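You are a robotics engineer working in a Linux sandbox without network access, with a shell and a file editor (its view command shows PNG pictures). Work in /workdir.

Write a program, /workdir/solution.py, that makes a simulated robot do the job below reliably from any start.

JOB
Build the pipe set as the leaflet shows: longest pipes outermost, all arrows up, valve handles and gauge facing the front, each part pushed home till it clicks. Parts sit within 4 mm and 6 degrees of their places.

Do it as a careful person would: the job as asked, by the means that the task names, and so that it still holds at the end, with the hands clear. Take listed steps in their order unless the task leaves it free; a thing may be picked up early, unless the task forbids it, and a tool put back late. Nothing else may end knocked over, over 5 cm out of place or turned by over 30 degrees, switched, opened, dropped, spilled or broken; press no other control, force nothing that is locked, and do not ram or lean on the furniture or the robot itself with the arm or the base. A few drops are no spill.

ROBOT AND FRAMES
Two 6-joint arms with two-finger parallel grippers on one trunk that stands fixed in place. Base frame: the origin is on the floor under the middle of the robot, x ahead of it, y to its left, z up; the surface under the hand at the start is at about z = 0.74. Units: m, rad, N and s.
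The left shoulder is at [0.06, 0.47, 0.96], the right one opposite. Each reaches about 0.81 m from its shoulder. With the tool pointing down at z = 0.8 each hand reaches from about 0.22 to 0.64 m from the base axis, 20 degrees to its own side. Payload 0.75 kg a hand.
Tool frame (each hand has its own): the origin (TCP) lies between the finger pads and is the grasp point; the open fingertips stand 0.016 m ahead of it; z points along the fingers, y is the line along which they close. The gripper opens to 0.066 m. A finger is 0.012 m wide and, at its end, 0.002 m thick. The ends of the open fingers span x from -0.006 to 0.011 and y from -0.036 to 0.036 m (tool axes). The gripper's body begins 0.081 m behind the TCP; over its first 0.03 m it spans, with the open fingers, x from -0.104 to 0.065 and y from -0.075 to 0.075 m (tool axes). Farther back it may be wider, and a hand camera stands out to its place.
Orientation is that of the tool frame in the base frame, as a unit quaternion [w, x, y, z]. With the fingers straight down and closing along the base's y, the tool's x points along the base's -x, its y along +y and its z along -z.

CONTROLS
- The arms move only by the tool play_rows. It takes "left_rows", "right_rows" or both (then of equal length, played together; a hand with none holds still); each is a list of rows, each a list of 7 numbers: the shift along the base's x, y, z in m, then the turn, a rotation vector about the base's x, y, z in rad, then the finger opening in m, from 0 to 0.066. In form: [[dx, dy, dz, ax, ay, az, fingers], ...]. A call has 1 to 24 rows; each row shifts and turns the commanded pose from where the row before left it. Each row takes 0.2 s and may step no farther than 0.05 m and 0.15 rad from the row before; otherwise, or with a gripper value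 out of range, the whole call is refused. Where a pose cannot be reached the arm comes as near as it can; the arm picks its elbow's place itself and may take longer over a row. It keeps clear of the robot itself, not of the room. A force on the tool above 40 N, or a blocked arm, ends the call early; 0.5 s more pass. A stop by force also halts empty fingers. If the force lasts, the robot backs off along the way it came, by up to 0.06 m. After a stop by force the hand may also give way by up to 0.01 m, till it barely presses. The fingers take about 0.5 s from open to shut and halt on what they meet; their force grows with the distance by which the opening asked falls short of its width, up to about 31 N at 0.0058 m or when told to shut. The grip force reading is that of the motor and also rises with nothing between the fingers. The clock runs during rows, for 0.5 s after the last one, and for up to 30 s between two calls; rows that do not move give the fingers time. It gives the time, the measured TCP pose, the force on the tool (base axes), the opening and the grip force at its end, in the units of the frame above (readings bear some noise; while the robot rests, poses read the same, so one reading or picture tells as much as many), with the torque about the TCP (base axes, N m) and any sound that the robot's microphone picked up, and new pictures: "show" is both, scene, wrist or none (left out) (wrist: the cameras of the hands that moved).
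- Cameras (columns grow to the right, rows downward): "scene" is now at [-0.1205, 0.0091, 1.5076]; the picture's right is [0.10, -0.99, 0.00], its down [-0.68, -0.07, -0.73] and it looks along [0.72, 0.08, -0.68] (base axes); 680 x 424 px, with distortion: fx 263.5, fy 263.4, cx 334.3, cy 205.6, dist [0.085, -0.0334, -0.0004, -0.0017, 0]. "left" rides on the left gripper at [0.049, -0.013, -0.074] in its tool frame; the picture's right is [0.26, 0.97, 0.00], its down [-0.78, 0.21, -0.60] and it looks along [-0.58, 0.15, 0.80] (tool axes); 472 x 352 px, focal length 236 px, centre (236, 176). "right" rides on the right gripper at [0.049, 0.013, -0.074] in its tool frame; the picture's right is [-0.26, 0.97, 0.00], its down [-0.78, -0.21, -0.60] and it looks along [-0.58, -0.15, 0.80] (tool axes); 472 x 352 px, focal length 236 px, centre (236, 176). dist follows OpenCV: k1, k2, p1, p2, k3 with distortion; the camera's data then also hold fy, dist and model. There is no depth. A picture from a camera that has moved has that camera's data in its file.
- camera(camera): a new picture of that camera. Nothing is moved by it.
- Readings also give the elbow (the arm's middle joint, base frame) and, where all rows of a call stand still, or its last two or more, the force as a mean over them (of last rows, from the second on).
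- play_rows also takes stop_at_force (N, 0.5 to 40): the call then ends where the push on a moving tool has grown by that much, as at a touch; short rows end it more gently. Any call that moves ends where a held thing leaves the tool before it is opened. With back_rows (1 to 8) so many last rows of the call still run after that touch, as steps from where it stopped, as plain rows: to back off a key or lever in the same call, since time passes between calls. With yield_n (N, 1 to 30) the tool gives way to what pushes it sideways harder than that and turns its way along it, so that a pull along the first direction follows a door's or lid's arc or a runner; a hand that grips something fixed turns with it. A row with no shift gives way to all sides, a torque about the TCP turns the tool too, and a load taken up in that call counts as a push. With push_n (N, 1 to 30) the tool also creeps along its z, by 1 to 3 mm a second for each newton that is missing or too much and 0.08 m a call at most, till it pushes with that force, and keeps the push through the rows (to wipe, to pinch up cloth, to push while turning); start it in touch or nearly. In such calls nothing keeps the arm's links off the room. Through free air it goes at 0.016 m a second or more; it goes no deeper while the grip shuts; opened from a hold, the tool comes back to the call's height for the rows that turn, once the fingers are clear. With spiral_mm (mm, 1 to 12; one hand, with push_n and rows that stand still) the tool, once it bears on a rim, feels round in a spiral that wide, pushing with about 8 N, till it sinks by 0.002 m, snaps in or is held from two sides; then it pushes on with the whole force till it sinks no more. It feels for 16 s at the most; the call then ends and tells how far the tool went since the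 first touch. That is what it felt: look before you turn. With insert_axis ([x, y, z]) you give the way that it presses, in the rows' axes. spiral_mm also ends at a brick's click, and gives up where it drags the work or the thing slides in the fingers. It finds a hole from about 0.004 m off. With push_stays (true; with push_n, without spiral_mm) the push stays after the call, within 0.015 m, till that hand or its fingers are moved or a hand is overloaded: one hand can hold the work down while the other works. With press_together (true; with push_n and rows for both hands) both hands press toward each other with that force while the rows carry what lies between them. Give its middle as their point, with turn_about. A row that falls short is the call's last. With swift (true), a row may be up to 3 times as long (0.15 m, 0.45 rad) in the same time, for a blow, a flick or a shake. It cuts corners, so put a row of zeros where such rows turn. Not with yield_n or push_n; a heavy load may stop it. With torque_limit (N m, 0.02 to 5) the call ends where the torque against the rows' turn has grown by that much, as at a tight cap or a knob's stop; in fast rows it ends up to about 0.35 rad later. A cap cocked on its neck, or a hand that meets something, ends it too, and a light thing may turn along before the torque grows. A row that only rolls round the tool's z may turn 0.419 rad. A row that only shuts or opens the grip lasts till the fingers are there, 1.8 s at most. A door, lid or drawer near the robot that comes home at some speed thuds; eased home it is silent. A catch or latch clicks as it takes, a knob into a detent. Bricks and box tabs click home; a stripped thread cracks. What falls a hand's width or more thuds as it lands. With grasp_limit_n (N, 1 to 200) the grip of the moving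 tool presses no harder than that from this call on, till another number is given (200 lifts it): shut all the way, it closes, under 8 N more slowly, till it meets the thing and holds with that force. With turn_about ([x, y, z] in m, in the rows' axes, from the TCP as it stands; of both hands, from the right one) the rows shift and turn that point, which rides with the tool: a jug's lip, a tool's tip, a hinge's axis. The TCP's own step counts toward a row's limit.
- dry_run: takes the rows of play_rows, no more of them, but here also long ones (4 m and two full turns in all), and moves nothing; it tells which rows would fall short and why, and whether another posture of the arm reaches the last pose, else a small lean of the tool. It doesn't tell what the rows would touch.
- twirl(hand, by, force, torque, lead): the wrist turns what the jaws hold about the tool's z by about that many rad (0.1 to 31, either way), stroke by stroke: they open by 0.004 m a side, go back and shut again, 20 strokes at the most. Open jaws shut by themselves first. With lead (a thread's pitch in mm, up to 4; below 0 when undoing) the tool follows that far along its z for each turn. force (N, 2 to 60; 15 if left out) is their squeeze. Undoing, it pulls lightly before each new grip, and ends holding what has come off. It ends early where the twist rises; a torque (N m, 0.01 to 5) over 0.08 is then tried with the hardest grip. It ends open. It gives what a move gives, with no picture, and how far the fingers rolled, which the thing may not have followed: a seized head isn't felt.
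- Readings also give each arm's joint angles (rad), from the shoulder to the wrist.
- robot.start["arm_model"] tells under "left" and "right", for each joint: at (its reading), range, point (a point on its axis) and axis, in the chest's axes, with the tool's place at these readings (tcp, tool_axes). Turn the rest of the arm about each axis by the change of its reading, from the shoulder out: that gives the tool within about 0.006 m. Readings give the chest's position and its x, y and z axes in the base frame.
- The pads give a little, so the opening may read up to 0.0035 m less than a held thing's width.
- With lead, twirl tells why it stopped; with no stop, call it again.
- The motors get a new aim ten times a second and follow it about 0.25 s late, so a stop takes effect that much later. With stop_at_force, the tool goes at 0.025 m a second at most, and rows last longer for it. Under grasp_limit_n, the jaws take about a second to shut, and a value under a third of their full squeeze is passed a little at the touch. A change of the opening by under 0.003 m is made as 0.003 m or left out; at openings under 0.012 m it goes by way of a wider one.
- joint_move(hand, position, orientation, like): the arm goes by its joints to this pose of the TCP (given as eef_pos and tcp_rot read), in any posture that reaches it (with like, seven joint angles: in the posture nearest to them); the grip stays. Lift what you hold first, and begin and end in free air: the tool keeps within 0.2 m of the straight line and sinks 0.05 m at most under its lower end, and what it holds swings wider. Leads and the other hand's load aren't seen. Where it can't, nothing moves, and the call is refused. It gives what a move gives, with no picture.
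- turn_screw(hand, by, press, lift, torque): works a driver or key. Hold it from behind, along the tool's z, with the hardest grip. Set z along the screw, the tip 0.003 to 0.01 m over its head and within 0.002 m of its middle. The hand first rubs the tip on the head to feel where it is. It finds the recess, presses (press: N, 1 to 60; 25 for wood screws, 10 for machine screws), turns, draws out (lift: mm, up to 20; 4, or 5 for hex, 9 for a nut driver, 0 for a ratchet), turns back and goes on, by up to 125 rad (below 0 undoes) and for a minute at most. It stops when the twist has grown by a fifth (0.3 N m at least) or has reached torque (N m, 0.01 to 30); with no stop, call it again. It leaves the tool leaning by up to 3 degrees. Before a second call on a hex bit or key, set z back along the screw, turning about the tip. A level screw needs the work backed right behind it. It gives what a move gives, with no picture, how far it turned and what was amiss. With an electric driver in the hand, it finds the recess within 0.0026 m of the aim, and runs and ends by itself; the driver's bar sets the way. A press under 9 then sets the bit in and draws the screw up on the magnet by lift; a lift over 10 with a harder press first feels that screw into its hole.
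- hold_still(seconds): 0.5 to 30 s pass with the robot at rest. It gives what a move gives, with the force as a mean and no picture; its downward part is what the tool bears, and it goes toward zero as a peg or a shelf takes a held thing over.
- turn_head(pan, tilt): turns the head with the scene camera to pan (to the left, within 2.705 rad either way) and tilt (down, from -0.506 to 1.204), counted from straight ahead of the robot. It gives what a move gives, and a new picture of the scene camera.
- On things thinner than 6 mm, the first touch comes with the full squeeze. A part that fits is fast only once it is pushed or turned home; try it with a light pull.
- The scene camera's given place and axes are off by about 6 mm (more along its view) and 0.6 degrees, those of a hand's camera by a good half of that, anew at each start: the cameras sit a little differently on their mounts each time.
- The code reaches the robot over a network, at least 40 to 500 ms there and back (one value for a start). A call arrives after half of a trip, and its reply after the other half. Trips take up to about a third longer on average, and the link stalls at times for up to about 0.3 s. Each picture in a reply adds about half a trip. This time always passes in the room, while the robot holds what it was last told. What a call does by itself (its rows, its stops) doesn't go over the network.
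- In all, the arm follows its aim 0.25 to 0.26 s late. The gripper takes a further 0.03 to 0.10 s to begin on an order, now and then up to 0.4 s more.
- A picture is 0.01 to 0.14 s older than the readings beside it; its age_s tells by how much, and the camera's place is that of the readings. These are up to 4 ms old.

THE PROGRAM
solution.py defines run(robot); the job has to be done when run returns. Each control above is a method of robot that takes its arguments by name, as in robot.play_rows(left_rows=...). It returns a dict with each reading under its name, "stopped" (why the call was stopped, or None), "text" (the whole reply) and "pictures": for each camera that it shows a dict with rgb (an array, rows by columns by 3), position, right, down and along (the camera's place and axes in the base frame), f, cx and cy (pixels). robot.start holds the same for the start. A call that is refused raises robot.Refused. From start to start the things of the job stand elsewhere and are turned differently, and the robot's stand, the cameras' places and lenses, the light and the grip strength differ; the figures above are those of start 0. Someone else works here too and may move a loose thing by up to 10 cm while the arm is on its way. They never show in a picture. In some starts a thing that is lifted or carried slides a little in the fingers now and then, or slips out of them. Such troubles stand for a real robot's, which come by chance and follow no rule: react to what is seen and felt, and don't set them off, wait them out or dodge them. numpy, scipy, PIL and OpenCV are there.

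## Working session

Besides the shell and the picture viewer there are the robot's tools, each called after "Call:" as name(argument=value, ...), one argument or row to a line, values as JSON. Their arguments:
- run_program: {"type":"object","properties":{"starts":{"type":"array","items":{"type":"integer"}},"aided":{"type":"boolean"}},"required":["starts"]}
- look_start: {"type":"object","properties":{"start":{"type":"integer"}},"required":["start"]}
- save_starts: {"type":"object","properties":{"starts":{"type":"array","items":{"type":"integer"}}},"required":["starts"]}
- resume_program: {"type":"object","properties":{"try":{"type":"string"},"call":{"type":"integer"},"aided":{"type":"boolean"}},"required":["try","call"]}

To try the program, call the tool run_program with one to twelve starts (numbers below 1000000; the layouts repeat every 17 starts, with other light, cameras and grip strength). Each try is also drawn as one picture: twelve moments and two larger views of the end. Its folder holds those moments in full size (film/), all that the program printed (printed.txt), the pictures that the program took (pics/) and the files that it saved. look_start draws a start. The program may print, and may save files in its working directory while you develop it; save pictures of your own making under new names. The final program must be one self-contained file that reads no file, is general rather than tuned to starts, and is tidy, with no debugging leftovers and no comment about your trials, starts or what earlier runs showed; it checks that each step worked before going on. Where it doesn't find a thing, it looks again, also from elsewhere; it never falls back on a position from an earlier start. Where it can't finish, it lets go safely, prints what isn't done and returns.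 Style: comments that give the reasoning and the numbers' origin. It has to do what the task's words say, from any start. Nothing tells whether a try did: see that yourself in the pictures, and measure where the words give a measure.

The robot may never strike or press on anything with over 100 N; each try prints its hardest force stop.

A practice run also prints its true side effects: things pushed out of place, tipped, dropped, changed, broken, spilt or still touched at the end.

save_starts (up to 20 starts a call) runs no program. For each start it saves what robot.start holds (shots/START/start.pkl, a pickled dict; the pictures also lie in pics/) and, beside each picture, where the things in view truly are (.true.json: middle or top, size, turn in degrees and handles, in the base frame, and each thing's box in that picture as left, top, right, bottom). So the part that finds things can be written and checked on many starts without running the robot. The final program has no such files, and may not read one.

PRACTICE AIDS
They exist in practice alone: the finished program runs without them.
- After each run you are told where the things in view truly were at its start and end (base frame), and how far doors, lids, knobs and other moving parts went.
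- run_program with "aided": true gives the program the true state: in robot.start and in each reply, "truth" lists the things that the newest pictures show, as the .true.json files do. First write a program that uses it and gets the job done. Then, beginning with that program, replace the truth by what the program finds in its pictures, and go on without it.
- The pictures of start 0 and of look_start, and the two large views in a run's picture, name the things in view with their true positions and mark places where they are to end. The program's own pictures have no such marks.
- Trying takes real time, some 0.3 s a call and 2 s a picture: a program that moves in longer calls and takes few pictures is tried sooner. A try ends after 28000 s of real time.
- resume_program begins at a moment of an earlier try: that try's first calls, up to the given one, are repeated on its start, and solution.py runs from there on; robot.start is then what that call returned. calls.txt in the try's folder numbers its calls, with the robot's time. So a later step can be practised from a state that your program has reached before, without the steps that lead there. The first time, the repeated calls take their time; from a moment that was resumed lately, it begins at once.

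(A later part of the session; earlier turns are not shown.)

```bash
cd /workdir; cat dev/s/p7_space.py dev/s/p8_world.py
```

```text
# ----------------------------------------------------------------------------------------------
# Keeping clear. Obstacles are points on surfaces; the arm that moves is a set of balls.
# ----------------------------------------------------------------------------------------------

PLATFORM_X, PLATFORM_Z = 0.18, 0.83  # the front and the top of the robot's own stand
COLUMN_RADIUS, COLUMN_Z = 0.1, 1.0   # the foot of each arm on it
UNSEEN_X, UNSEEN_Y = 0.3, 0.605      # the survey does not look beside the robot, where a wall may stand
LINK_RADIUS, LINK_CORE = 0.04, 0.025  # round an arm with its motors, and round its bare tubes
BODY_MARGIN = 4 * MM
HAND_SKIN, FINGER_SKIN, LINK_SKIN = (s.points[thinned(s.points, gap * MM)] for s, gap in (
    (Shape(HAND_SOLIDS), 8), (Shape(FINGERS[1]), 3), (Shape(LINK), 15)))


def hand_skin(opening):
    finger = FINGER_SKIN + Y * opening / 2
    return np.vstack([HAND_SKIN, finger, finger * [1, -1, 1]])


def arm_skin(side, q, opening):
    links = [apply(T, LINK_SKIN) for _, T in robot_solids(side, q, opening)[3:]]
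    return np.vstack([apply(tool_pose(side, q), hand_skin(opening)), *links])


def hand_balls(T, opening):
    """The balls of the hand's body and of its fingers, each as (centres, radii), for a stack of poses."""
    finger = FINGER_BALLS[:, :3] + np.reshape(opening, (-1, 1, 1)) * Y / 2
    return [(apply(T, BODY_BALLS[:, :3]), BODY_BALLS[:, 3] + BODY_MARGIN),
            (apply(T, np.concatenate([finger, finger * [1, -1, 1]], 1)), np.tile(FINGER_BALLS[:, 3], 2))]


def tree_of(points):
    return cKDTree(points, leafsize=32, balanced_tree=False)


def room_among(tree, groups, room):
    """Cut down room, one number for each pose, to the gap between its balls and the tree's points."""
    room = room + np.zeros(len(groups[0][0]))
    for centres, radii in groups:
        left = room > -5 * MM  # those that are hopeless already need no more work
        if left.any():
            gaps = tree.query(centres[left], distance_upper_bound=np.max(radii) + room.max())[0] - radii
            room[left] = np.minimum(room[left], gaps.min(1))
    return room


def strange_obstacles(views, table, scene):
    """Points on whatever else stands behind and beside the work: the leaflet, walls, other kits.

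    They stand where the pictures show neither table nor a known thing, and reach as high as
    no picture sees past them.
    """
    evidence, step = Evidence(views, table, scene), 0.015
    cells = np.mgrid[0.2:0.95:step, -0.85:0.85:step, TABLE_Z + 0.004:1.15:step].transpose(1, 2, 3, 0)
    clear, strange = np.zeros((2, *cells.shape[:3]), bool)
    for k, (seen, shown) in enumerate(zip(evidence.seen, evidence.shown)):
        at, visible = evidence.look_up(k, cells)
        bare = cv2.erode(((seen == TABLE) | (seen == shown) & (shown == WOOD)).astype(np.uint8), np.ones((2, 2))) > 0
        clear |= visible & bare[at]
        strange |= visible & ~bare[at] & np.isin(shown[at], (TABLE, OTHER))
    # Near the robot, what is not table is the floor beyond its edge.
    outskirts = (cells[..., 0, 0] > 0.45) | (abs(cells[..., 0, 1]) > 0.57) & (cells[..., 0, 0] > 0.29)
    ground = cv2.morphologyEx((strange[..., 0] & ~clear[..., 0] & outskirts).astype(np.uint8), cv2.MORPH_OPEN, np.ones((3, 3)))
    solid = np.logical_and.accumulate(~clear, 2) & (cv2.dilate(ground, np.ones((2, 2)))[..., None] > 0)
    return cells[solid & ~binary_erosion(solid, border_value=1)]


class Space:
    """All that one arm has to keep clear of. Where nothing else helps, the margins to things shrink by brush."""

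    def __init__(self, arm, points, table, brush):
        self.arm, self.tree, self.table, self.brush = arm, tree_of(points), table, brush

    def room(self, Q, opening, load=None, enough=12 * MM):
        """The least gap round the arm, and round the points of its load (tool axes), in each posture."""
        joints, axes, T = chain(self.arm.side, Q)
        links = np.concatenate([np.linspace(joints[:, k], joints[:, k + 1], 7, axis=1)[:, 1:] for k in (1, 2)], 1)
        bend = joints[:, 2] - UPPER_ARM[0] * unit(np.cross(axes[:, 1], joints[:, 2] - joints[:, 1]))  # behind the elbow
        hand = hand_balls(T, opening) + ([] if load is None else [(apply(T, load), 2 * MM)])
        groups = [*hand, (links, LINK_RADIUS), (bend[:, None], LINK_CORE)]
        # The hand can fold back onto its own arm; the last stretch of the forearm is meant to be near it.
        body, radii = hand[0]
        gaps = [norm(body[:, ::3, None] - links[:, None, :-2]).min(2) - radii[::3] - LINK_CORE]
        for centres, radii in hand:
            off_axis = norm((centres - SHOULDER[self.arm.side])[..., :2])
            gaps.append(np.maximum(off_axis - COLUMN_RADIUS, centres[..., 2] - COLUMN_Z) - radii)
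        for centres, radii in groups:
            x, y, z = np.moveaxis(centres, -1, 0)
            height = (centres - self.table[:3, 3]) @ self.table[:3, 2] + 2 * MM  # brushing the table does no harm
            gaps += [gap - radii for gap in (height, np.maximum(x - PLATFORM_X, z - PLATFORM_Z),
                                             np.maximum(x - UNSEEN_X, UNSEEN_Y - abs(y)))]
        room = np.minimum(enough, np.hstack(gaps).min(1))
        return room_among(self.tree, [(centres, radii - self.brush) for centres, radii in groups], room)

    def route(self, goal, opening, load=None):
        """A paced path from here to the goal: the roomiest that is found, and the slower the tighter it is."""
        for room in np.array([25, 16, 10, 6, 3]) * MM:
            way = self.waypoints(goal, opening, load, room)
            if way is not None:
                return np.vstack([paced(self.arm.side, np.linspace(a, b, 20), 9 * MM + room) for a, b in zip(way, way[1:])])
        raise Trouble("there is no clear way for the %s arm" % self.arm.side)

    def waypoints(self, goal, opening, load, room):
        """Postures from here to the goal, such that straight joint moves between them keep that room.

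        The shortest way through random postures is checked leg by leg, and legs that fail are struck off.
        """
        side, ends = self.arm.side, np.array([self.arm.q, goal])
        T, end_room = tool_pose(side, ends), self.room(ends, opening, load, room)

        def spare(Q):
            """The room beyond what is needed. Near both ends it may be as tight as it is there."""
            away = np.array([norm(apply(tool_pose(side, Q), HAND_CORNERS) - apply(end, HAND_CORNERS)).max(1) for end in T])
            needed = np.minimum((end_room[:, None] - 1.5 * MM + 4 * room * away).min(0), room - 1e-6)
            return self.room(Q, opening, load, room) - needed

        # From either end: up, back along the fingers, towards the shoulder and a little to any side.
        near = T[RNG.integers(2, size=200)]
        ways = [1.2 * Z, -near[:, :3, 2], unit(SHOULDER[side] - near[:, :3, 3]), 0.5 * RNG.normal(size=(200, 3))]
        near[:, :3, 3] += sum(way * RNG.uniform(0, 0.55, (200, 1)) ** 3 for way in ways)
        nodes = joints_for(side, near)
        nodes[120:, 3:] = ends[0, 3:] + RNG.uniform(size=(80, 3)) * (ends[1, 3:] - ends[0, 3:])
        nodes[170:, :3] = posture(self.arm, 0.33, 0.37, 1.08, 0, 0)[:3] + RNG.normal(0, (0.5, 0.25, 0.25), (30, 3))
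        nodes = nodes[leeway(nodes) > 0]
        nodes = np.vstack([ends, nodes[spare(nodes) >= 0]])
        lengths = norm((nodes[:, None] - nodes) * JOINT_LEVERS) + 1e-9
        costs, passed = lengths + 0.03, set()
        for _ in range(80):
            before = dijkstra(costs, indices=1, return_predecessors=True)[1]
            if before[0] < 0:
                break
            way = [0]
            while way[-1] != 1:
                way.append(before[way[-1]])
            for a, b in set(zip(way, way[1:])) - passed:
                Q = np.linspace(nodes[a], nodes[b], int(lengths[a, b] / 0.012) + 5)
                gaps = spare(Q)
                if gaps.min() < 0:
                    # Other legs that pass near the worst posture are likely to fail as well, so they are tried later.
                    off = (nodes - Q[gaps.argmin()]) * JOINT_LEVERS
                    squares = (off ** 2).sum(1)[:, None]
                    ahead = (squares - off @ off.T) / lengths
                    nearest = np.clip(ahead, 0, lengths)
                    costs += 0.2 * np.exp(-(squares - 2 * ahead * nearest + nearest ** 2) / 0.08 ** 2)
                    costs[a, b] = costs[b, a] = np.inf
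                    break
                passed.add((a, b))
            else:
                return nodes[way]


HAND_CORNERS = np.array([(0, 0, 16), (-122, 0, -96), (63, 0, -70), (0, 76, -72), (0, -76, -72)]) * MM
JOINT_LEVERS = np.array([0.6, 0.6, 0.45, 0.2, 0.2, 0.13])  # about how far the hand moves for a radian of each joint
# ----------------------------------------------------------------------------------------------
# The scene, and moving and looking about in it.
# ----------------------------------------------------------------------------------------------

# Poses of the left tool (x, y, z, azimuth, pitch) that show all of its half of the table and
# exercise every joint for the calibration; the right arm mirrors them, half a round later.
SURVEY = [(0.45, 0.21, 1.03, 0, 20), (0.40, 0.12, 1.02, -50, -10), (0.33, 0.09, 0.99, -20, -15),
          (0.38, 0.05, 1.03, 30, -15), (0.30, 0.12, 0.95, -15, 15), (0.34, 0.26, 1.02, -10, -15),
          (0.29, 0.30, 0.95, 20, 15), (0.29, 0.48, 0.95, -35, 15), (0.30, 0.51, 1.03, -100, -15),
          (0.41, 0.47, 1.03, -100, -15), (0.40, 0.44, 1.02, -60, -15), (0.41, 0.31, 1.02, 20, -15)]
PARKING = [(0.33, 0.37, 1.04, -25, 15), (0.3, 0.45, 1.09, 0, 25), (0.3, 0.46, 1.2, 0, 50)]
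PATCHES = np.mgrid[0.33:0.6:0.25, -0.45:0.5:0.225].reshape(2, -1).T  # one picture of a search shows about that much
RESTING = leave([3, 3, 0], [0, 0, 1])


def gone(tally, share=0.3):
    """Whether too few of a thing's edges were found. Even white before a white wall shows 0.4 of them."""
    found, due = tally
    return due > 40 and found < share * due


def posture(arm, x, y, z, azimuth, pitch):
    mirror = 1 if arm.side == "left" else -1
    return joints_for(arm.side, pose((x, mirror * y, z), tool_axes(mirror * azimuth * DEG, pitch * DEG)))


class World(Rig):
    def __init__(self, robot, things):
        super().__init__(robot)
        self.things, self.table = things, Thing("table", None, local=pose(Z * TABLE_Z))
        self.strange = np.zeros((0, 3))
        self.focus = np.array([0.42, 0, TABLE_Z])  # where the work goes on, and so where to look after a trouble

    @property
    def scene(self):
        return [t for t in self.things if all(a.local is not None for a in t.lineage())]

    def freedom(self, thing, shift, turn):
        """How far a fit may move a loose thing. One that stands on the bare table cannot lean, and is set straight."""
        if thing.flat:
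            return RESTING
        T = thing.local
        held_up = any((abs(apply(inv(t.local), T[:3, 3])) < t.shape.points.max(0))[:2].all() for t in self.scene if t.flat)
        if held_up or abs(T[2, 2]) < 0.93 or apply(T, thing.shape.points)[:, 2].min() > 8 * MM:
            return leave(shift, turn)
        T = moved(T, np.r_[0, 0, 0, turn_between(T[:3, 2], np.sign(T[2, 2]) * Z)], apply(T, thing.middle))
        thing.local = pose(-Z * apply(T, thing.shape.points)[:, 2].min()) @ T
        return leave([shift, shift, 0.6], [0.2, 0.2, turn])

    def space(self, arm, without=(), others=None, brush=0):
        """What the arm has to keep clear of, with the other arm as it stands or in the given postures."""
        other = self.other(arm)
        points = [apply(t.pose(), t.shape.points) for t in self.scene if t is not arm.held and t not in without]
        points += [arm_skin(other.side, q, other.width) for q in ([other.q] if others is None else others)]
        return Space(arm, np.vstack([self.strange, *points]), self.table.local, brush)

    def go(self, arm, goal, opening=None, park=True):
        """Take a clear way to that posture; first the other arm parks and empty fingers go to the opening."""
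        if park:
            self.park(self.other(arm), goal)
        load = None
        if arm.held:
            points = apply(arm.held.local, arm.held.shape.points)
            load = points[thinned(points, 8 * MM)]
        elif opening is not None:
            arm.opening = float(opening)
        self.follow({arm: self.space(arm).route(goal, max(arm.width, arm.opening), load)})

    def park(self, arm, others_goal=None):
        """Go to the first parking place that leaves the other arm room, now and at its goal."""
        other, places = self.other(arm), np.array([posture(arm, *place) for place in PARKING])
        space = self.space(arm, others=[other.q] + [others_goal] * (others_goal is not None))
        q = places[space.room(places, WIDE, enough=0.06).argmax()]
        if norm(arm.q - q) > 0.1:
            self.go(arm, q, park=False)

    def viewpoint(self, arm, points, distance, liking, others=None):
        """A posture from which the arm's camera sees the points, and the share that it sees.

        liking(directions to the camera) rates the sides to look from, from 0 to 1.
        """
        n, middle, camera = 3000, points.mean(0), arm.camera()
        R = tool_axes(RNG.uniform(-np.pi, np.pi, n), RNG.uniform(-0.5, 1.6, n)) @ spin(2, RNG.normal(0, 0.35, n))
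        # The picture is clear in its middle, between the fingers, and on the side away from them.
        rays = unit(np.c_[RNG.normal(0, 0.1, n), RNG.uniform(-0.4, 0, n), np.ones(n)])
        reach = distance * RNG.uniform(1, 1.9, n)
        T = pose(middle - (R @ apply(camera, rays * reach[:, None])[..., None])[..., 0], R)
        Q, eyes = joints_for(arm.side, T), apply(T, camera[:3, 3])
        worth = (liking(unit(eyes - middle)) * distance / reach * (leeway(Q) > 0.05)
                 * np.exp(-0.5 * norm((Q - arm.q) * JOINT_LEVERS)))
        order = np.argsort(-worth)[:np.clip(np.count_nonzero(worth), 1, 300)]
        order = order[(self.space(arm, others=others).room(Q[order], WIDE, enough=0.02) > 0.015) & (worth[order] > 0)][:25]
        if not len(order):
            return None, 0
        other, things = self.other(arm), [(t.shape.solids, t.pose()) for t in self.scene]

        def share(k):
            """A point counts as seen if it is a little within or behind a thing, but not behind a hand."""
            rays, far = unit(points - eyes[k]), norm(points - eyes[k])
            hands = robot_solids(other.side, other.q, other.width) + robot_solids(arm.side, Q[k], WIDE)
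            return np.mean((cast(eyes[k], rays, things)[0] > far - 0.02) & (cast(eyes[k], rays, hands)[0] > far))

        seen = np.array([share(k) for k in order])
        best = np.argmax(worth[order] * seen ** 3)
        return Q[order[best]], seen[best]

    def look_at(self, points, distance, count, liking):
        """So many pictures of the points, each from a new side, by the nearest empty hand that can."""
        views, middle = [], points.mean(0)

        def worth(d):
            return liking(d) * np.prod([np.sin(angle_between(d, v.eye - middle)) ** 2 for v in views], 0)

        for arm in sorted(self.arms, key=lambda a: norm(SHOULDER[a.side] - middle)):
            while len(views) < count and not arm.held:
                q, seen = self.viewpoint(arm, points, distance, worth, others=[])
                if seen < 0.4:
                    break
                self.go(arm, q)
                views += self.pictures(arm)
        return views

    def search(self, around):
        """Check the scene round a place; then go on over the table, nearest places first, till nothing is missing."""
        views, patch = [], 0.08 * ring(1, 0.5) + Z * (TABLE_Z + 0.04)
        for k, spot in enumerate([around[:2], *PATCHES[np.argsort(norm(PATCHES - around[:2]))]]):
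            views += self.look_at(patch + np.r_[spot, 0], 0.24, 2 if k else 3, lambda d: d[:, 2] > 0.7)
            if not views:
                continue
            loose = [t for t in self.scene if t.parent is self.table]
            tallies = fit(views, {t: self.freedom(t, 1.5, 2) for t in loose}, self.scene, 6,
                          slack={view: leave(1.5, 0.3) for view in views})
            # What has slid along its own length still shows many of its edges, so all that fits poorly is sought anew.
            doubtful = {t: t.local for t in loose if gone(tallies[t], 0.5)}
            for thing in doubtful:
                thing.local = None
            sought = [t for t in self.things if t.local is None]
            LOG('    search', k, len(views), [(t.name, tallies[t].round() if t in loose else None) for t in sought])  #D
            find(views, self.table, self.scene, sought)
            LOG('      found', [(t.name, t.centre() / MM) for t in sought if t.local is not None])  #D
            missing = [t for t in sought if t.local is None and (t not in doubtful or gone(tallies[t]))]
            for thing, local in doubtful.items():
                if thing.local is None and (thing.flat or thing not in missing):
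                    thing.local = local  # till a board or holder is found, the arms keep clear of where it was
            if not missing:
                return
        raise Trouble("the %s is nowhere to be seen" % missing[0].name)

    def survey(self):
        """Look over the bare table with both hands at once."""
        views = []
        for k in range(len(SURVEY)):
            goals = {arm: posture(arm, *SURVEY[k - lag]) for arm, lag in zip(self.arms, (0, len(SURVEY) // 2))}
            if k:
                self.follow({arm: paced(arm.side, np.linspace(arm.q, q, 20)) for arm, q in goals.items()})
            else:
                for arm in reversed(self.arms):
                    self.jump(arm, goals[arm])
            views += self.pictures(*self.arms)
        return views

    def take_in(self, views):
        """Calibrate the arms and find everything."""
        known = calibrate(self.arms, views)
        find(views, self.table, [], [t for t in self.things if t.flat])
        fit(views, {self.table: leave([0, 0, 3], [0.3, 0.3, 0]), **{t: RESTING for t in self.scene}}, self.scene, 6, known=known)
        find(views, self.table, self.scene, [t for t in self.things if t.local is None])
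        fit(views, {self.table: leave([0, 0, 2], [0.2, 0.2, 0]), **{t: self.freedom(t, 2, 2) for t in self.scene}},
            self.scene, 4, known=known)
        self.strange = strange_obstacles(views, self.table, self.scene)
```

```bash
cd /workdir; cat dev/s/p9_grips.py
```

```text
# ----------------------------------------------------------------------------------------------
# Planning how to hold a part. Where no grip serves both to pick it up and to put it in, it is
# passed to the other hand or set down on the table on the way.
# ----------------------------------------------------------------------------------------------

PAD_X = 3 * MM      # the middle of the pads lies this far from the TCP, towards the camera
STAND_OFF = 0.045   # the fingers come and go in a straight line over this distance
LIFT = 0.035        # clears the pipe stand's holes, which are 21 mm deep
HOVER = 0.015       # the first gap between a part and what it goes in
LEAST_ROOM = 2.5 * MM
SET_DOWN_COST, PASSING_COST = 4, 3.5  # a poor grip costs about 1, a tight fit for the hand about as much
TURNS = np.arange(24) * 15 * DEG


@dataclass
class Grips:
    """Tool poses in a part's frame. Those in one row are the same but for the part's symmetry."""
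    T: np.ndarray
    width: np.ndarray
    opening: np.ndarray
    cost: np.ndarray


@dataclass(eq=False)
class Part(Thing):
    sites: list = ()            # to grip: (middle, lines along which the fingers may close, width, cost), in mm
    base: Thing = None          # what it goes in or on
    seat: np.ndarray = None     # its pose there, in that thing's frame
    travel: float = DEPTH * MM  # from the first touch to home
    crown: np.ndarray = None    # where on its top the fingertips can press it home
    off: np.ndarray = None      # how far from home it was seen after it had clicked and been let go

    def variants(self, T):
        """Tool poses in the part's frame that come to the same as T."""
        return T[..., None, :, :] if self.front else pose(R=spin(2, TURNS)) @ T[..., None, :, :]

    @cached_property
    def grips(self):
        return self.find_grips(TURNS, (4, 11))

    @cached_property
    def fine_grips(self):
        return self.find_grips(spread(2 * np.pi, 6 * DEG), (5, 10, 13))

    def find_grips(self, pitches, depths):
        """All grips in which only the pads touch it, each with the least opening that gets the fingers on and off.

        A depth tells how far ahead of the TCP the site lies; the nearer to the fingertips, the less sure the hold.
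        """
        T, rows = [], []
        for (middle, lines, width, cost), depth in itertools.product(self.sites, depths):
            R = np.vstack([along(line) @ spin(0, np.pi / 2) @ spin(1, pitches) for line in lines])
            T.append(pose(np.array(middle) * MM, R) @ pose((-PAD_X, 0, -depth * MM)))
            rows += [(width * MM, cost + ((depth - 4) / 9) ** 2)] * len(R)
        T, (width, cost), tree = np.vstack(T), np.transpose(rows), tree_of(self.shape.points)
        if not self.front:
            T = pose(R=spin(2, RNG.uniform(0, TURNS[1], len(T)))) @ T  # so that their variants fill each other's gaps
        # The fingers must be clear all the way as they shut, of a valve's handle for one.
        unsolved = np.all([room_among(tree, hand_balls(T, width + 2 * gap), 5 * MM) > min(gap, 3 * MM) - 0.7 * MM
                           for gap in np.array([0, 2, 4, 6.5, 9]) * MM], 0)
        opening = np.zeros(len(T))
        for wider in np.array([13, 21, 30]) * MM:
            tried, room = np.minimum(width + wider, WIDE), np.where(unsolved, 5 * MM, -1)
            for back in np.linspace(0, STAND_OFF, 4):
                room = room_among(tree, hand_balls(T @ pose(-back * Z), tried), room)
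            opening[room > 4 * MM], unsolved = tried[room > 4 * MM], unsolved & (room <= 4 * MM)
        return Grips(*(x[opening > 0] for x in (self.variants(T), width, opening, cost)))


def awkwardness(q, T):
    """The cost of working in a posture: near a joint's limit, or with the camera not looking from below."""
    return np.where(leeway(q) > 0.08, 2 * np.exp(-leeway(q).clip(0) / 0.14) + 0.6 * abs(T[..., 2, 0] + 0.7), np.inf)


def tightness(space, T, width, opening, rise):
    """The cost of coming to each tool pose with open fingers and of rising from it with the part, or the reverse."""
    cost, q = np.zeros(len(T)), joints_for(space.arm.side, T)
    room = np.full(len(T), 12 * MM)
    stages = [(T @ pose(-back * Z), opening, 0) for back in np.linspace(0, STAND_OFF, 4)]
    # Shut on the part, the fingers are bound to be near what it sits in.
    stages += [(pose(up[:, None] * Z) @ T, width, 2 * MM) for up in np.linspace(0, rise, 4)]
    for stage, fingers, allowed in stages:
        Q = joints_for(space.arm.side, stage)
        cost[(leeway(Q) < 0.03) | (abs(Q - q).max(1) > 0.9)] = np.inf
        left = (room > LEAST_ROOM) & (cost == 0)
        if left.any():
            room[left] = np.minimum(room[left], space.room(Q[left], fingers[left]) + allowed)
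    return np.where(room > LEAST_ROOM, cost + 2.5 * np.exp(-room.clip(0) / (4 * MM)), np.inf)


def meeting(spaces, giver, grip, width, opening, offers):
    """A place in the air where one hand, with that grip, can pass a part to the other.

    The offers are grips (with their costs) from which the taker can put it in. Gives the cost,
    the part's pose, and the taker's grip, width and opening.
    """
    arms = [spaces[giver].arm, spaces[1 - giver].arm]
    backs = pose(-np.linspace(0, STAND_OFF, 4)[:, None] * Z)
    swept = tree_of(np.vstack([apply(grip, hand_skin(width)), *apply(grip @ backs, hand_skin(opening))]))
    G, (wide, shut, cost) = offers.T.reshape(-1, 4, 4), np.repeat([offers.opening, offers.width, offers.cost], offers.T.shape[1], 1)
    room = room_among(swept, hand_balls(G, shut), 15 * MM)
    for back in backs:
        room = room_among(swept, hand_balls(G @ back, wide), room)
    cost = np.where(room > 6 * MM, cost + 2 * np.exp(-room.clip(0) / (6 * MM)), np.inf)
    for k in np.argsort(cost + RNG.uniform(0, 0.3, len(cost)))[:min(4, np.isfinite(cost).sum())]:
        n, side = 1500, np.sign(SHOULDER[arms[0].side][1])
        R = tool_axes(-side * RNG.uniform(0, 2, n), RNG.uniform(0, 1.9, n)) @ spin(2, RNG.uniform(-np.pi, np.pi, n))
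        places = pose(RNG.uniform((0.26, -0.15, 0.9), (0.5, 0.15, 1.12), (n, 3)), R) @ inv(grip)
        Q = np.array([joints_for(arm.side, places[:, None] @ g @ backs[[0, -1]]) for arm, g in zip(arms, (grip, G[k]))])
        ease = np.where(abs(Q[:, :, 0] - Q[:, :, 1]).max((0, 2)) < 0.6, leeway(Q).min((0, 2)), 0)
        for i in np.argsort(-np.minimum(ease, 0.45) + 0.2 * places[:, 2, 3])[:12]:
            links = [tree_of(arm_skin(arm.side, q[i, 0], WIDE)[-2 * len(LINK_SKIN):]) for arm, q in zip(arms, Q)]
            if ease[i] > 0.12 and all(
                    min(space.room(q[i], WIDE, enough=0.04).min(), tree.query(arm_skin(space.arm.side, q[i, 0], WIDE)[::9])[0].min())
                    > 0.03 for space, q, tree in zip((spaces[giver], spaces[1 - giver]), Q, links[::-1])):
                return cost[k] + PASSING_COST, places[i], G[k], shut[k], wide[k]
    return (np.inf,)


def cheapest(legs, resting, holding):
    """The least costs of having the part at each rest and in each grip, by putting it down and taking it up."""
    for _ in range(3):
        holding = np.minimum(holding, (resting[:, None, None] + legs).min(0))
        resting = np.r_[resting[:2], np.minimum(resting, (holding + legs).min((1, 2)) + SET_DOWN_COST)[2:]]
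    return resting, holding


@dataclass
class Move:
    """What to do next: the arm is to pick, seat, set down or take over the part, which is then at that pose."""
    kind: str
    arm: Arm
    place: np.ndarray
    grip: np.ndarray
    width: float
    opening: float
    cost: float
    rise: float = 0


class Planner:
    """Finds the cheapest way of a part to its seat.

    The rests are its pose now, its seat, and places on the table; the rises tell how high it is
    lifted from each. cost[rest, arm, grip, variant] starts as a hopeful guess, and the room round
    the hand is checked only where that promises most. Daring adds chance, so that a way that
    has failed is not taken for ever.
    """

    def __init__(self, spaces, part, rests, rises, daring=0):
        self.spaces, self.arms, self.rests, self.rises = spaces, [space.arm for space in spaces], rests, rises
        self.grips = part.fine_grips if spaces[0].brush else part.grips
        self.holder = part.parent if part.parent in self.arms else None
        if self.holder:
            as_held = (part.variants(inv(part.local)), self.holder.width + 2 * MM, self.holder.release, 0)
            self.grips = Grips(*(np.concatenate([old, [new]]) for old, new in zip(vars(self.grips).values(), as_held)))
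        self.cost = np.full((len(rests), 2, *self.grips.T.shape[:2]), np.inf)
        for rest, cost in zip(rests, self.cost):
            T = rest @ self.grips.T
            above = apply(T, HAND_CORNERS)[..., 2].min(-1) > TABLE_Z - 0.01
            for a, arm in enumerate(self.arms):
                cost[a][above] = awkwardness(joints_for(arm.side, T[above]), T[above])
        self.cost += (self.grips.cost + daring * RNG.exponential(size=(2, len(self.grips.T))))[..., None] / 2
        # At the seat, the hand's own camera should see what the part goes in, a little below one side of its foot.
        foot = part.shape.points[part.shape.points[:, 2] < MM]
        mouths = foot[[foot[:, 0].argmin(), foot[:, 0].argmax()]] - 0.025 * Z
        for a, arm in enumerate(self.arms):
            cameras, blind = (self.grips.T @ arm.camera()).reshape(-1, 4, 4), True
            for mouth in mouths:
                hidden = cast(mouth, unit(cameras[:, :3, 3] - mouth), [(part.shape.solids, np.eye(4))])[2] >= 0
                spot = apply(inv(cameras), mouth)
                blind &= hidden | (abs(spot[:, :2]) > (0.9, 0.68) * spot[:, 2:]).any(1)
            self.cost[1, a] += 1.5 * blind.reshape(self.grips.T.shape[:2])
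        self.checked = np.isinf(self.cost)

    def check(self, promise):
        """Add the tightness to the entries with the best promise among those not yet checked."""
        promise = np.where(self.checked, np.inf, promise).ravel()
        some = np.argpartition(promise, 200)[:200]
        r, a, k, s = np.unravel_index(some[np.isfinite(promise[some])], self.cost.shape)
        for n in set(a):
            i = r[a == n], n, k[a == n], s[a == n]
            self.cost[i] += tightness(self.spaces[n], self.rests[i[0]] @ self.grips.T[i[2:]],
                                      self.grips.width[i[2]], self.grips.opening[i[2]], self.rises[i[0]])
            self.checked[i] = True

    def picking_cost(self):
        """The cost of the best grip where the part is now."""
        only = np.where(np.arange(len(self.rests)) == 0, 0, np.inf)[:, None, None, None]
        while not self.checked[0].flat[self.cost[0].argmin()]:
            self.check(self.cost + only)
        return self.cost[0].min()

    def offers(self, a):
        """The best grips with which that arm can seat the part."""
        only = np.full(self.cost.shape[:2] + (1, 1), np.inf)
        only[1, a] = 0
        for _ in range(3):
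            self.check(self.cost + only)
        cost = np.where(self.checked[1, a], self.cost[1, a], np.inf).min(1) + self.grips.cost / 2
        k = np.argsort(cost)[:600 // self.grips.T.shape[1]]
        return Grips(self.grips.T[k], self.grips.width[k], self.grips.opening[k], cost[k])

    def best_move(self, aside=False):
        """The first move of the cheapest way to the seat, or aside to any of the other rests."""
        grips, nowhere = self.grips, np.full(len(self.rests), np.inf)
        start, goal, holding = nowhere.copy(), nowhere.copy(), np.full(self.cost.shape[1:3], np.inf)
        goal[np.s_[2:] if aside else 1] = 0
        if self.holder:
            holding[self.arms.index(self.holder), -1] = 0
        else:
            start[0] = 0
        # What it takes to finish from each grip by way of the other hand; a guess till a meeting is planned.
        offers, meetings, passing = [] if aside else [self.offers(1), self.offers(0)], {}, np.full_like(holding, np.inf)
        for a, offer in enumerate(offers):
            passing[a] = PASSING_COST + offer.cost.min() + 1.5
        for _ in range(200):
            guess = self.cost + 0.5 * ~self.checked
            to_rest, to_grip = cheapest(guess.min(-1), start, holding)
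            from_rest, from_grip = cheapest(guess.min(-1), goal, passing)
            taking = guess + (to_rest[:, None, None] + from_grip)[..., None]
            putting = guess + (to_grip + from_rest[:, None, None])[..., None]
            total, through = (to_grip + from_grip).min(), np.minimum(taking, putting)
            a, k = np.unravel_index((to_grip + passing).argmin(), passing.shape)
            if np.isinf(total):
                break
            if (through[~self.checked] < total + 1e-6).any():
                self.check(through)
            elif (to_grip + passing)[a, k] < total + 1e-6 and (a, k) not in meetings:
                meetings[a, k] = meeting(self.spaces, a, grips.T[k, 0], grips.width[k], grips.opening[k], offers[a])
                passing[a, k] = meetings[a, k][0]
            else:
                break
        if self.holder:
            a, k = self.arms.index(self.holder), len(grips.T) - 1
            ways = np.where(self.checked[:, a, k], putting[:, a, k], np.inf)
            if meetings.get((a, k), [np.inf])[0] < ways.min():
                return Move("take_over", self.arms[1 - a], *meetings[a, k][1:], meetings[a, k][0])
            r, s = np.unravel_index(ways.argmin(), ways.shape)
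        else:
            r, ways = 0, np.where(self.checked[0], taking[0], np.inf)
            a, k, s = np.unravel_index(ways.argmin(), ways.shape)
        return Move(("pick", "seat", "set_down")[min(r, 2)], self.arms[a], self.rests[r],
                    grips.T[k, s], grips.width[k], grips.opening[k], ways.min(), self.rises[r])
```

```bash
cd /workdir; ls runs | tail -30; cat dev/lg.sh; cat dev/rp.py; cat dev/t28.py; cat dev/t35.py; sed -n 1,235p dev/s/p6_find.py | grep -n "def " 
```

```text
017_start0
018_start0
018_start1
018_start13
018_start14
018_start3
018_start4
018_start5
018_start8
019_start19
019_start20
019_start23
019_start24
019_start25
019_start26
019_start27
019_start28
019_start29
019_start32
020_start30
020_start31
020_start33
020_start34
020_start35
020_start37
020_start38
020_start39
020_start40
020_start49
021_start35
#!/bin/bash
# lg.sh run from to [regex]
awk -v a=$2 -v b=$3 '$1>=a && $1<=b' /workdir/runs/$1/log.txt | grep -E "${4:-.}" | sed 's/np.float64//g;s/array//g;s/  */ /g;s/COLLET COVER ON THE/COVER/;s/collet cover on the/cover/' | cut -c1-${W:-170}
"""rp.py run ck calls [cols scale]: replay offline from a checkpoint; overlays of the last fit at those calls."""
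from ds import *
import hook,os
class Done(BaseException): pass
class Replay:
    class Refused(Exception): pass
    def __init__(s,L,n,last): s.L={x[0]:x for x in L};s.start=L[0][3];s.n=n;s.last=last
    def __getattr__(s,name):
        def g(**k):
            s.n+=1
            if s.n>s.last or s.n not in s.L: raise Done
            x=s.L[s.n]
            if x[1]!=name or set(x[2])!=set(k): print('DIVERGED at',s.n,name,list(k),x[1],list(x[2]));raise Done
            return x[3]
        return g
def at(run,ck,last=10**6):
    d='/workdir/runs/'+run;R=Replay(hook.readlog(d),ck,last);w=Fitter(R);hook.restore(w,vars(sol),f'{d}/ck{ck}.pkl')
    return w,R
def views_at(w,R,n):
    r=R.L[n][3];w.note(r);return [View(r['pictures'][a.side],a,w.other(a)) for a in w.arms if a.side in r['pictures']]
def ov(v,scene,wanted,scale=1.4):
    P,u,n,a,b,o=outline(v,wanted,scene,3);im=cv2.resize(v.rgb,None,fx=scale,fy=scale,interpolation=cv2.INTER_CUBIC)
    if len(P):
        off,su=edges_near(v,u,n,a,b,4);sh=su*np.exp(-.5*(off/.7)**2);sh=sh.sum(1)/(sh.sum(1)+.06)
        for x,s,c in zip((u+.5)*scale-.5,sh,a!=b): cv2.circle(im,tuple(np.round(x).astype(int)),1,((0,255,0) if s>.5 else (255,0,255)) if c else (255,255,0),-1)
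    return im[::-1,::-1]
if __name__=='__main__':
    calls=[int(x) for x in sys.argv[3].split(',')];w,R=at(sys.argv[1],int(sys.argv[2]),max(calls));ims={}
    np.set_printoptions(precision=1);fit0=sol.fit
    def fit1(views,free,scene,*a,**k):
        r=fit0(views,free,scene,*a,**k)
        if R.n in calls: ims[R.n]=[ov(v,scene,list(r),float(sys.argv[5]) if len(sys.argv)>5 else 1.4) for v in views[-3:]]
        return r
    sol.fit=fit1
    if os.environ.get('V'): sol.LOG=lambda *a:print(R.n,*[round(x,2) if isinstance(x,float) else x for x in a])
    try: hook.go_on(w)
    except (Done,Trouble): pass
    finally: sheet(sum(ims.values(),[]),'/workdir/v/a.png',int(sys.argv[4]) if len(sys.argv)>4 else 2)
"""t28.py [runs-glob] : offline line_up on recorded pictures, against the truth. env ONLY=regex, PIC=run:call"""
from rp import *
import re,glob,multiprocessing as mp
np.set_printoptions(precision=1)
TN=['red taped copper pipe','blue taped copper pipe','long copper pipe','long plastic pipe','red collet cover','blue collet cover','red collet cover','blue collet cover','red service valve','blue service valve','check valve','push-on gauge','red taped plastic pipe','blue taped plastic pipe','grey blanking plug','test link']
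def seats(run):
    out=[];cur=None
    for l in open(f'/workdir/runs/{run}/log.txt'):
        m=re.match(r'\s*(\d+)\s+\d+s (.*)',l)
        if not m: continue
        n,t=int(m[1]),m[2]
        if re.match(r'[A-Z ]+ seat ',t): cur=dict(ck=n,miss=[],name=t.split('  ')[0].lower(),end='',check=None);out.append(cur)
        elif re.match(r'[A-Z ]+ (pick|take_over|set_down) ',t): cur=None
        elif cur is not None and re.match(r'\s+miss',t): cur['miss'].append(n)
        elif cur is not None and re.match(r'\s+check',t): cur['check']=n
        elif cur is not None and 'TROUBLE' in t: cur['end']=t.split()[-1];cur=None
    return [c for c in out if c['miss']]
def tr(L,n,name,near):
    for k in range(n,0,-1):
        c=[t for t in L[k][3].get('truth') or [] if name in t['name'] or name=='test link' and 'link' in t['name']]
        if c:
            t=min(c,key=lambda t:norm(np.array(t['centre'])-near))
            return t,k==n
PIC=[(x.split(':')[0],int(x.split(':')[1])) for x in os.environ.get('PIC','').split(',') if x];IM={}
def crop(v,scene,wanted,part,S=int(os.environ.get('S',500))):
    c=apply(part.pose(v),part.middle*[1,1,.7]);r=1.2*part.shape.radius*v.f/norm(c-v.eye);u0=v.project(c);k=S/2/r
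    M=np.array([[k,0,S/2-k*u0[0]],[0,k,S/2-k*u0[1]]]);im=cv2.warpAffine(v.rgb,M,(S,S),flags=cv2.INTER_CUBIC)
    P,u,n,a,b,o=outline(v,wanted,scene,3)
    if len(P):
        off,su=edges_near(v,u,n,a,b,4);sh=su*np.exp(-.5*(off/.7)**2);sh=sh.sum(1)/(sh.sum(1)+.06)
        for x,s,c in zip(u@M[:,:2].T+M[:,2],sh,a!=b): cv2.circle(im,tuple(np.round(x).astype(int)),1,((0,255,0) if s>.5 else (255,0,255)) if c else (255,255,0),-1)
    return im[::-1,::-1]
def job(run):
    L=hook.readlog('/workdir/runs/'+run);out=[]
    for c in seats(run):
        if PIC and not any((run[-2:],n) in PIC for n in c['miss']+[c['check']]): continue
        if not re.search(os.environ.get('ONLY',''),c['name']) or 'link' in c['name']: continue
        while not os.path.exists(f'/workdir/runs/{run}/ck{c["ck"]}.pkl'): c['ck']-=1
        R=Replay(L,c['ck'],10**6);w=Fitter(R);hook.restore(w,vars(sol),f'/workdir/runs/{run}/ck{c["ck"]}.pkl')
        if not any(a.held for a in w.arms): continue
        arm=[a for a in w.arms if a.held][0];part=arm.held;i=w.parts.index(part);todo=list(c['miss']);VS=[];rows=[]
        if not part.front:
            w.note(R.L[todo[0]][3]);T=part.base.pose()@part.seat;d=inv(part.pose())@T;a=np.arctan2(d[1,0],d[0,0]);part.local=part.local@pose(R=spin(2,a))
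        def pictures(*arms):
            if not todo: raise Done
            R.n=todo.pop(0);r=R.L[R.n][3];w.note(r);VS[:]=[View(r['pictures'][a.side],a,w.other(a)) for a in arms];return list(VS)
        def log(*a):
            if os.environ.get('V'): print(R.n,*[round(x,2) if isinstance(x,float) else x for x in a])
            if a[0].strip()=='miss':
                t,fresh=tr(R.L,R.n,TN[i],part.centre());b,_=tr(R.L,R.n,'riser board',0)
                base=part.base;yaw=b['yaw']*DEG
                if base is w.board: tb=np.array(b['centre'])+spin(2,yaw)@part.seat[:3,3];eb=apply(base.pose(),part.seat[:3,3])
                else: tb=np.array(tr(R.L,R.n,TN[w.parts.index(base)],base.centre())[0]['centre']);eb=base.centre() if not base.front else base.centre()
                e=((part.centre()-eb)-(np.array(t['centre'])-tb))/MM
                if base is w.board: e[2]=0
                T=part.pose();B=w.board.pose();tilt=np.arccos(abs(T[2,2]))/DEG
                dy=((np.arctan2(T[1,0],T[0,0])-np.arctan2(B[1,0],B[0,0]))/DEG-(t['yaw']-b['yaw'])+180)%360-180 if part.front else 0
                if (run[-2:],R.n) in PIC:
                    print(run,R.n,e,'tilt est',round(tilt,1),'true',t['tilt'],'dyaw',round(dy,1));IM[run,R.n]=[crop(v,w.scene,[part,base],part) for v in VS]
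                rows.append((R.n,e,tilt-t['tilt'],dy,fresh))
        w.pictures=pictures;w.straight=lambda *a,**k:None;sol.LOG=log;w.relax=lambda *a:None
        arms=[arm]+[a for a in w.arms if a is not arm and a.side in R.L[todo[0]][3]['pictures']]
        sol.ALL=1
        try:
            w.line_up(arms,part)
            while todo: w.measure(pictures(*arms),part,IN_HAND,1.5);log('miss')
        except Done: pass
        except Trouble as e: rows.append((R.n,np.full(3,9.9),0,0,1));print(run,c['ck'],e)
        out.append((run,c['ck'],i,c['end'],len(arms),rows))
    return out
if __name__=='__main__':
    runs=sorted(os.path.basename(p) for g in sys.argv[1].split(',') for p in glob.glob('/workdir/runs/'+g))
    if PIC:
        for r in runs:
            if r[-2:] in [p[0] for p in PIC]: job(r)
        sheet(sum(IM.values(),[]),'/workdir/v/a.png',int(os.environ.get('C',4)));sys.exit()
    res=sum(mp.Pool(2).map(job,runs,1),[]) if len(runs)>1 else job(runs[0])
    pickle.dump(res,open('cache/t28.pkl','wb'))
    for i in sorted({r[2] for r in res}):
        E=np.array([np.r_[r[5][-1][1],r[5][-1][2:4]] for r in res if r[2]==i]);lat=norm(E[:,:2])
        print(f'{i:2d} {TN[i][:22]:22s} n {len(E):2d} lat med {np.median(lat):.1f} max {lat.max():.1f} >2: {(lat>2).sum()}  z {E[:,2].mean():.1f}±{E[:,2].std():.1f} tilt {E[:,3].mean():.1f}±{E[:,3].std():.1f} yaw {E[:,4].mean():.1f}±{E[:,4].std():.1f} max {abs(E[:,4]).max():.1f}')
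    E=np.array([np.r_[x[1],x[2:4]] for r in res for x in r[5][1:]]);print('ALL lat rms %.2f tilt rms %.2f'%(np.sqrt(np.mean(np.minimum(norm(E[:,:2]),5)**2)),np.sqrt(np.mean(E[:,3]**2))))
    for r in res*('Q' not in os.environ):
        n,e,t,dy,f=r[5][-1]
        if norm(e[:2])>2.2 or abs(dy)>2.5 or abs(t)>2.5: print(r[0][-2:],r[1],n,TN[r[2]],r[3],'cams',r[4],e,'tilt %.1f yaw %.1f'%(t,dy))
"""yaw of valves and gauge against the board: at the last line-up picture (true, believed), at the click, at the end; believed after release"""
import hook,glob,re,sys,numpy as np
N={'RED SERVICE VALVE':'red service valve','BLUE SERVICE VALVE':'blue service valve','GAUGE':'push-on gauge'}
for d in sorted(glob.glob('/workdir/runs/'+sys.argv[1])):
    L=hook.readlog(d);tr={}
    for x in L:
        for t in x[3].get('truth') or []: tr.setdefault(t['name'],[]).append((x[0],t))
    def yaw(n,c):
        f=lambda n:[t for k,t in tr[n] if k<=c][-1]['yaw']
        return int((f(n)-f('riser board')+180)%360-180)
    cur=None;out=[]
    for l in open(d+'/log.txt'):
        c=int(l.split()[0]) if l[:4].strip().isdigit() else 0
        m=re.search(r'\ds ([A-Z ]+?) +seat (\w)\w+ \S+ pitch (\S+) at \[(.*?)\]',l)
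        if m: cur=N.get(m[1]);info=f"{m[1][:1]}{m[2]} h{float(m[4].split()[2]):.0f} p{m[3]}"
        elif cur and re.search(r's +miss',l): mc,my=c,float(l.replace(']','').split()[-1])
        elif cur and re.search(r's +check \[',l):
            out.append(f"{info:13s}@{mc:4d} {yaw(cur,mc):3d}({my:4.1f}) rel{yaw(cur,c):3d}({float(l.replace(']','').split()[-1]):4.1f}) end{yaw(cur,9999):3d}");cur=None
    print(d[-2:],' | '.join(out))
17:    def __init__(self, views, table, scene):
40:    def add(self, thing):
51:    def look_up(self, k, points):
58:    def spots(self, colours, radius):
82:    def best_views(self, spot):
88:    def rate(self, shape, poses, pictures, count=100):
101:    def climb(self, thing, T, pictures):
110:    def guesses(self, thing, colours, spots):
134:def busyness(view, thing, local, scene):
153:def agreement(view, thing, poses, scene):
168:def turn_right_way(views, thing, scene):
189:def best_twin(views, thing, scene, reach=6):
200:def support(tally):
205:def find(views, table, scene, missing):
```

```bash
cd /workdir; sed -n 95,235p dev/s/p6_find.py
```

```text
            facing = np.maximum((unit(self.views[k].eye - points) * normals).sum(-1), 0) * visible
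            gain += (facing * (self.fitness[k][(*at, materials)] - self.fitness[k][(*at, self.shown[k][at])])).sum(1)
        lowest = apply(inv(self.table.local), points.reshape(-1, 3))[:, 2].reshape(-1, count).min(1)
        likely = np.interp(lowest, np.array([-15, -5, 18, 26]) * MM, [0.3, 1, 1, 0.5])
        return gain * likely / (len(pictures) + 1) / count * shape.area

    def climb(self, thing, T, pictures):
        """Improve a guess by random steps that get smaller."""
        freedom = leave([30, 30, 0], [0, 0, 15]) if thing.flat else leave(4, 7)
        for size in np.geomspace(1, 0.15, 12 if thing.flat else 6):
            steps = np.vstack([np.zeros(6), RNG.normal(size=(40, 6)) * freedom * size])
            poses = moved(T, steps, apply(T, thing.shape.centre))
            T = poses[self.rate(thing.shape, poses, pictures, 300 if thing.flat else 100).argmax()]
        return T

    def guesses(self, thing, colours, spots):
        """The best poses that put a piece of the thing in those colours on one of the spots, with their pictures."""
        shape, found = thing.shape, []
        keys = shape.points[np.isin(shape.materials, colours)]
        keys = np.array([k.mean(0) for k in np.array_split(keys[keys[:, 2].argsort()], 1 + 2 * (len(colours) > 1))])
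        turns = spin(2, spread(2 * np.pi, 15 * DEG))
        rolls = turns[::3] if thing.front else np.eye(3)[None]
        lying = (turns[:, None] @ spin(0, np.pi / 2) @ rolls).reshape(-1, 3, 3)
        for R in (turns[:12], turns[12:]) if thing.flat else (rolls, lying):
            rated = []
            for spot, pictures in spots:
                poses = np.vstack([pose(spot - R @ key, R) for key in keys])
                if thing.flat:
                    poses[:, 2, 3] = 0
                    poses = self.table.local @ poses
                gains = self.rate(shape, poses, pictures)
                rated.append((gains.max(), poses[gains.argmax()], pictures))
            found += sorted(rated, key=lambda guess: -guess[0])[:4]
        return [(thing, self.climb(thing, T, pictures), pictures) for _, T, pictures in found]


PLAIN = 0.05  # blank faces measure up to 0.03, printed ones 0.07 or more


def busyness(view, thing, local, scene):
    """How much the brightness changes along the thing's z where its signs should be, if at that pose.

    Gives the weighted sum and the sum of the weights.
    """
    T = thing.frame(view) @ local
    points = apply(T, thing.shape.signs)
    near = cast(view.eye, unit(points - view.eye), [(thing.shape.solids, T)] + view.robot
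                + [(t.shape.solids, t.pose(view)) for t in scene if t is not thing])[0]
    facing = (unit(view.eye - points) * (thing.shape.sign_normals @ T[:3, :3].T)).sum(1)
    good = (abs(near - norm(points - view.eye)) < MM) & (facing > 0.4) & view.inside(view.project(points), 3)
    if good.sum() < 4:
        return 0, 0
    above, below = (cv2.remap(view.rgb.astype(np.float32), view.project(points[None, good] + step * T[:3, 2])
                              .astype(np.float32), None, cv2.INTER_LINEAR)[0].sum(1) for step in (MM, -MM))
    weight = (0.2 * facing / near)[good] ** 4
    return abs(above - below) / (above + below + 30) @ weight, weight.sum()


def agreement(view, thing, poses, scene):
    """How well the colours round a thing are explained, pixel by pixel, with it at each of the poses."""
    radius = 1.1 * thing.shape.radius * view.f / norm(thing.centre(view) - view.eye)
    step = np.ceil(radius / 40)
    around = np.mgrid[-radius:radius:step, -radius:radius:step].reshape(2, -1).T
    pixels = (view.project(thing.centre(view)) + around[norm(around) < radius]).round().astype(int)
    pixels = pixels[view.inside(pixels)]
    fitness = np.log(view.arm.palette.likeness(view.rgb[pixels[:, 1], pixels[:, 0]].astype(np.float32)) @ LOOKS_LIKE.T)
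    rays = view.rays(pixels)
    depth, material, _ = cast(view.eye, rays, [(t.shape.solids, t.pose(view)) for t in scene if t is not thing] + view.robot)
    hits = [cast(view.eye, rays, [(thing.shape.solids, thing.frame(view) @ local)]) for local in poses]
    shown = [np.where(far < depth, its, material) for far, its, _ in hits]
    return fitness[np.arange(len(rays)), shown].sum(1) * step ** 2


def turn_right_way(views, thing, scene):
    """Some parts have much the same outline both ways round; their arrows, dial or handle tell which it is."""
    if thing.shape.flip is None:
        return
    poses = [thing.local, thing.local @ thing.shape.flip]
    if thing.clues is None:
        # A dial that lies face down is not seen at all, and then the plain back has to tell.
        thing.clues = np.array([(0.5 * PLAIN, 0.5)] * 2)
    for view in views:
        if thing.shape.signs is None:
            thing.clues[:, 0] += agreement(view, thing, poses, scene)
        else:
            thing.clues += [busyness(view, thing, local, scene) for local in poses]
    worth = thing.clues[:, 0] / thing.clues[:, 1]
    if thing.shape.signs is not None:
        worth *= [1 + (T[2, 2] > 0.9) for T in thing.frame() @ poses]  # things seldom stand on their heads
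    LOG('      way round', thing.name, (worth * 100 if thing.shape.signs is not None else worth[0] - worth[1]), 'FLIPPED' * int(worth[1] > worth[0]))  #D
    if worth[1] > worth[0]:
        thing.local, thing.clues = poses[1], thing.clues[::-1]


def best_twin(views, thing, scene, reach=6):
    """Fit the thing as it is, as each of its twins and upright, and keep the best."""
    starts, tried = [thing.local @ twin for twin in (np.eye(4), *thing.shape.twins)], []
    ups = [np.sign(T[2, 2]) * (abs(T[2, 2]) > 0.55) for T in starts]  # what is not lying stands straight
    for T, up in [*zip(starts, ups)] + [(starts[0], 1)] * (1 not in ups):
        thing.local = moved(T, np.r_[0, 0, 0, turn_between(T[:3, 2], up * Z)], apply(T, thing.middle))
        freedom = leave([8, 8, 0], [0, 0, 3]) if thing.flat else leave(4, [1, 1, 10] if up else 8)
        tried.append((support(fit(views, {thing: freedom}, scene, reach)[thing]) + 0.1 * up, thing.local))
    thing.local = max(tried, key=lambda t: t[0])[1]


def support(tally):
    """The share of a thing's edges that were found; a few points alone don't count for much."""
    return tally[0] / (tally[1] + 12)


def find(views, table, scene, missing):
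    """Look for the missing things, best guess first; each that is found explains its pixels."""
    evidence, found, refuted = Evidence(views, table, scene), [], {t: [np.zeros(3)] for t in missing}
    # First the wooden things, then the parts by their key colours, then by any colour, as the key may be hidden.
    for flat, colours in ((True, ()),) * 2 + ((False, ()),) * 2 + ((False, (WHITE, COPPER, RED, BLUE, YELLOW, GREY)),) * 2:
        sought = {t: (colours or (t.key,), 0.09 if flat else 0.017) for t in missing if t.flat == flat and t not in found}
        spots = {kind: [(s, evidence.best_views(s)) for s in evidence.spots(*kind)] for kind in set(sought.values())}
        guesses = [guess for t, kind in sought.items() for guess in evidence.guesses(
            t, kind[0], [spot for spot in spots[kind] if (norm(refuted[t] - spot[0]) < 0.03).sum() < 3])]
        while guesses:
            gains = [evidence.rate(t.shape, T[None], pictures, 400)[0] / t.shape.area for t, T, pictures in guesses]
            best = np.argmax([g * t.shape.area for g, (t, _, _) in zip(gains, guesses)])
            thing, T, pictures = guesses.pop(best)
            if gains[best] < 0.06:
                continue
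            thing.attach(table, T)
            known = [*scene, *found, thing]
            best_twin([views[k] for k in pictures], thing, known, 12 if flat else 6)
            share = support(fit(views, {thing: leave([4, 4, 0], [0, 0, 2]) if flat else leave(2, 2)}, known, 4)[thing])
            # Things neither sink into the table nor hover; that tells long pipes from short ones in the stand.
            lowest = apply(thing.local, thing.shape.points)[:, 2].min()
            if share > (0.6 if flat else 0.48) and -8 * MM < lowest < (24 * MM if share < 0.7 or lowest < 45 * MM else 1):
                found.append(thing)
                thing.clues = None
                turn_right_way(views, thing, known)
                evidence.add(thing)
                guesses = [guess for guess in guesses if guess[0] is not thing]
            else:
                LOG('      reject', thing.name, thing.centre() / MM, gains[best], share, lowest / MM) if share > .42 else 0  #D
                refuted[thing].append(thing.centre())
                thing.local = None
```

```bash
cd /workdir/dev; grep -n "BLUE SERVICE" ../runs/020_start35/log.txt | cut -c1-160; python3 t35.py '020_*'
```

```text
355: 411 1185s BLUE SERVICE VALVE  pick right 6.1 pitch 27 at [ 0.   6.8 16.2] q [-0.3  0.3  2.5  0.3  0.9 -2.4]
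361: 419 1205s BLUE SERVICE VALVE  take_over left 4.16 pitch 99 at [ 0.  0. 58.] q [-0.5  0.4  2.4 -2.   1.6  2.2]
368: 434 1243s BLUE SERVICE VALVE  seat left 1.76 pitch 32 at [-0.3 -1.3 59.9] q [-1.1  0.7  1.1  0.6  1.1 -1.2]
30 Rr h57 p15   @ 431   0(-0.2) rel  0(-0.8) end  0 | Br h56 p16   @ 464   0( 0.0) rel  0(-0.2) end  0 | Gr h82 p14   @ 529   3(-0.3) rel  3( 1.6) end  3
31 Rr h64 p30   @ 310   1( 0.1) rel  1( 0.0) end  0 | Bl h62 p-60  @ 383   0( 0.4) rel  0(-0.1) end  0 | Gr h84 p16   @ 453   1(-0.3) rel  1( 0.3) end  1
33 Rr h59 p31   @ 320   0(-0.1) rel  0( 0.7) end  1 | Bl h58 p30   @ 370  -2(-0.3) rel -2(-0.2) end -1 | Gl h18 p58   @ 464   3( 0.4) rel  3( 3.7) end  3
34 Rl h17 p104  @ 315   0(-0.1) rel  3( 2.9) end  6 | Br h57 p30   @ 354   1(-0.2) rel  1(-0.0) end  1 | Gr h69 p15   @ 430   2( 0.2) rel  2( 0.3) end-71
35 Rl h57 p32   @ 362  -1(-0.2) rel -4(-3.4) end -4 | Bl h60 p32   @ 441  27( 0.1) rel 27( 5.8) end 27 | Gr h84 p15   @ 515   1( 0.3) rel  1( 0.5) end  1
37 Rl h18 p89   @ 447   0( 0.1) rel  0( 0.4) end  1 | Bl h18 p89   @ 526   0(-0.0) rel  0(-0.2) end -1 | Gr h80 p20   @ 599   1(-0.5) rel  2( 1.6) end  2
38 Rl h58 p45   @ 350   0(-0.1) rel  3( 2.6) end  3 | Bl h19 p91   @ 400  -4( 0.5) rel -4( 0.1) end -4 | Gl h19 p59   @ 505   3(-0.4) rel  4( 0.9) end  4
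39 Rl h18 p74   @ 336   0(-0.1) rel  0( 0.3) end  0 | Bl h59 p-60  @ 412  -1(-0.3) rel -1( 0.7) end  0 | Gr h84 p29   @ 482   3( 0.1) rel  3( 0.7) end  3
40 Rl h18 p90   @ 347   0( 0.0) rel  0( 0.5) end  0 | Br h58 p15   @ 389   2( 0.3) rel  0(-0.6) end  0 | Gr h85 p15   @ 477   2( 0.3) rel  2( 1.0) end  2
49 
```

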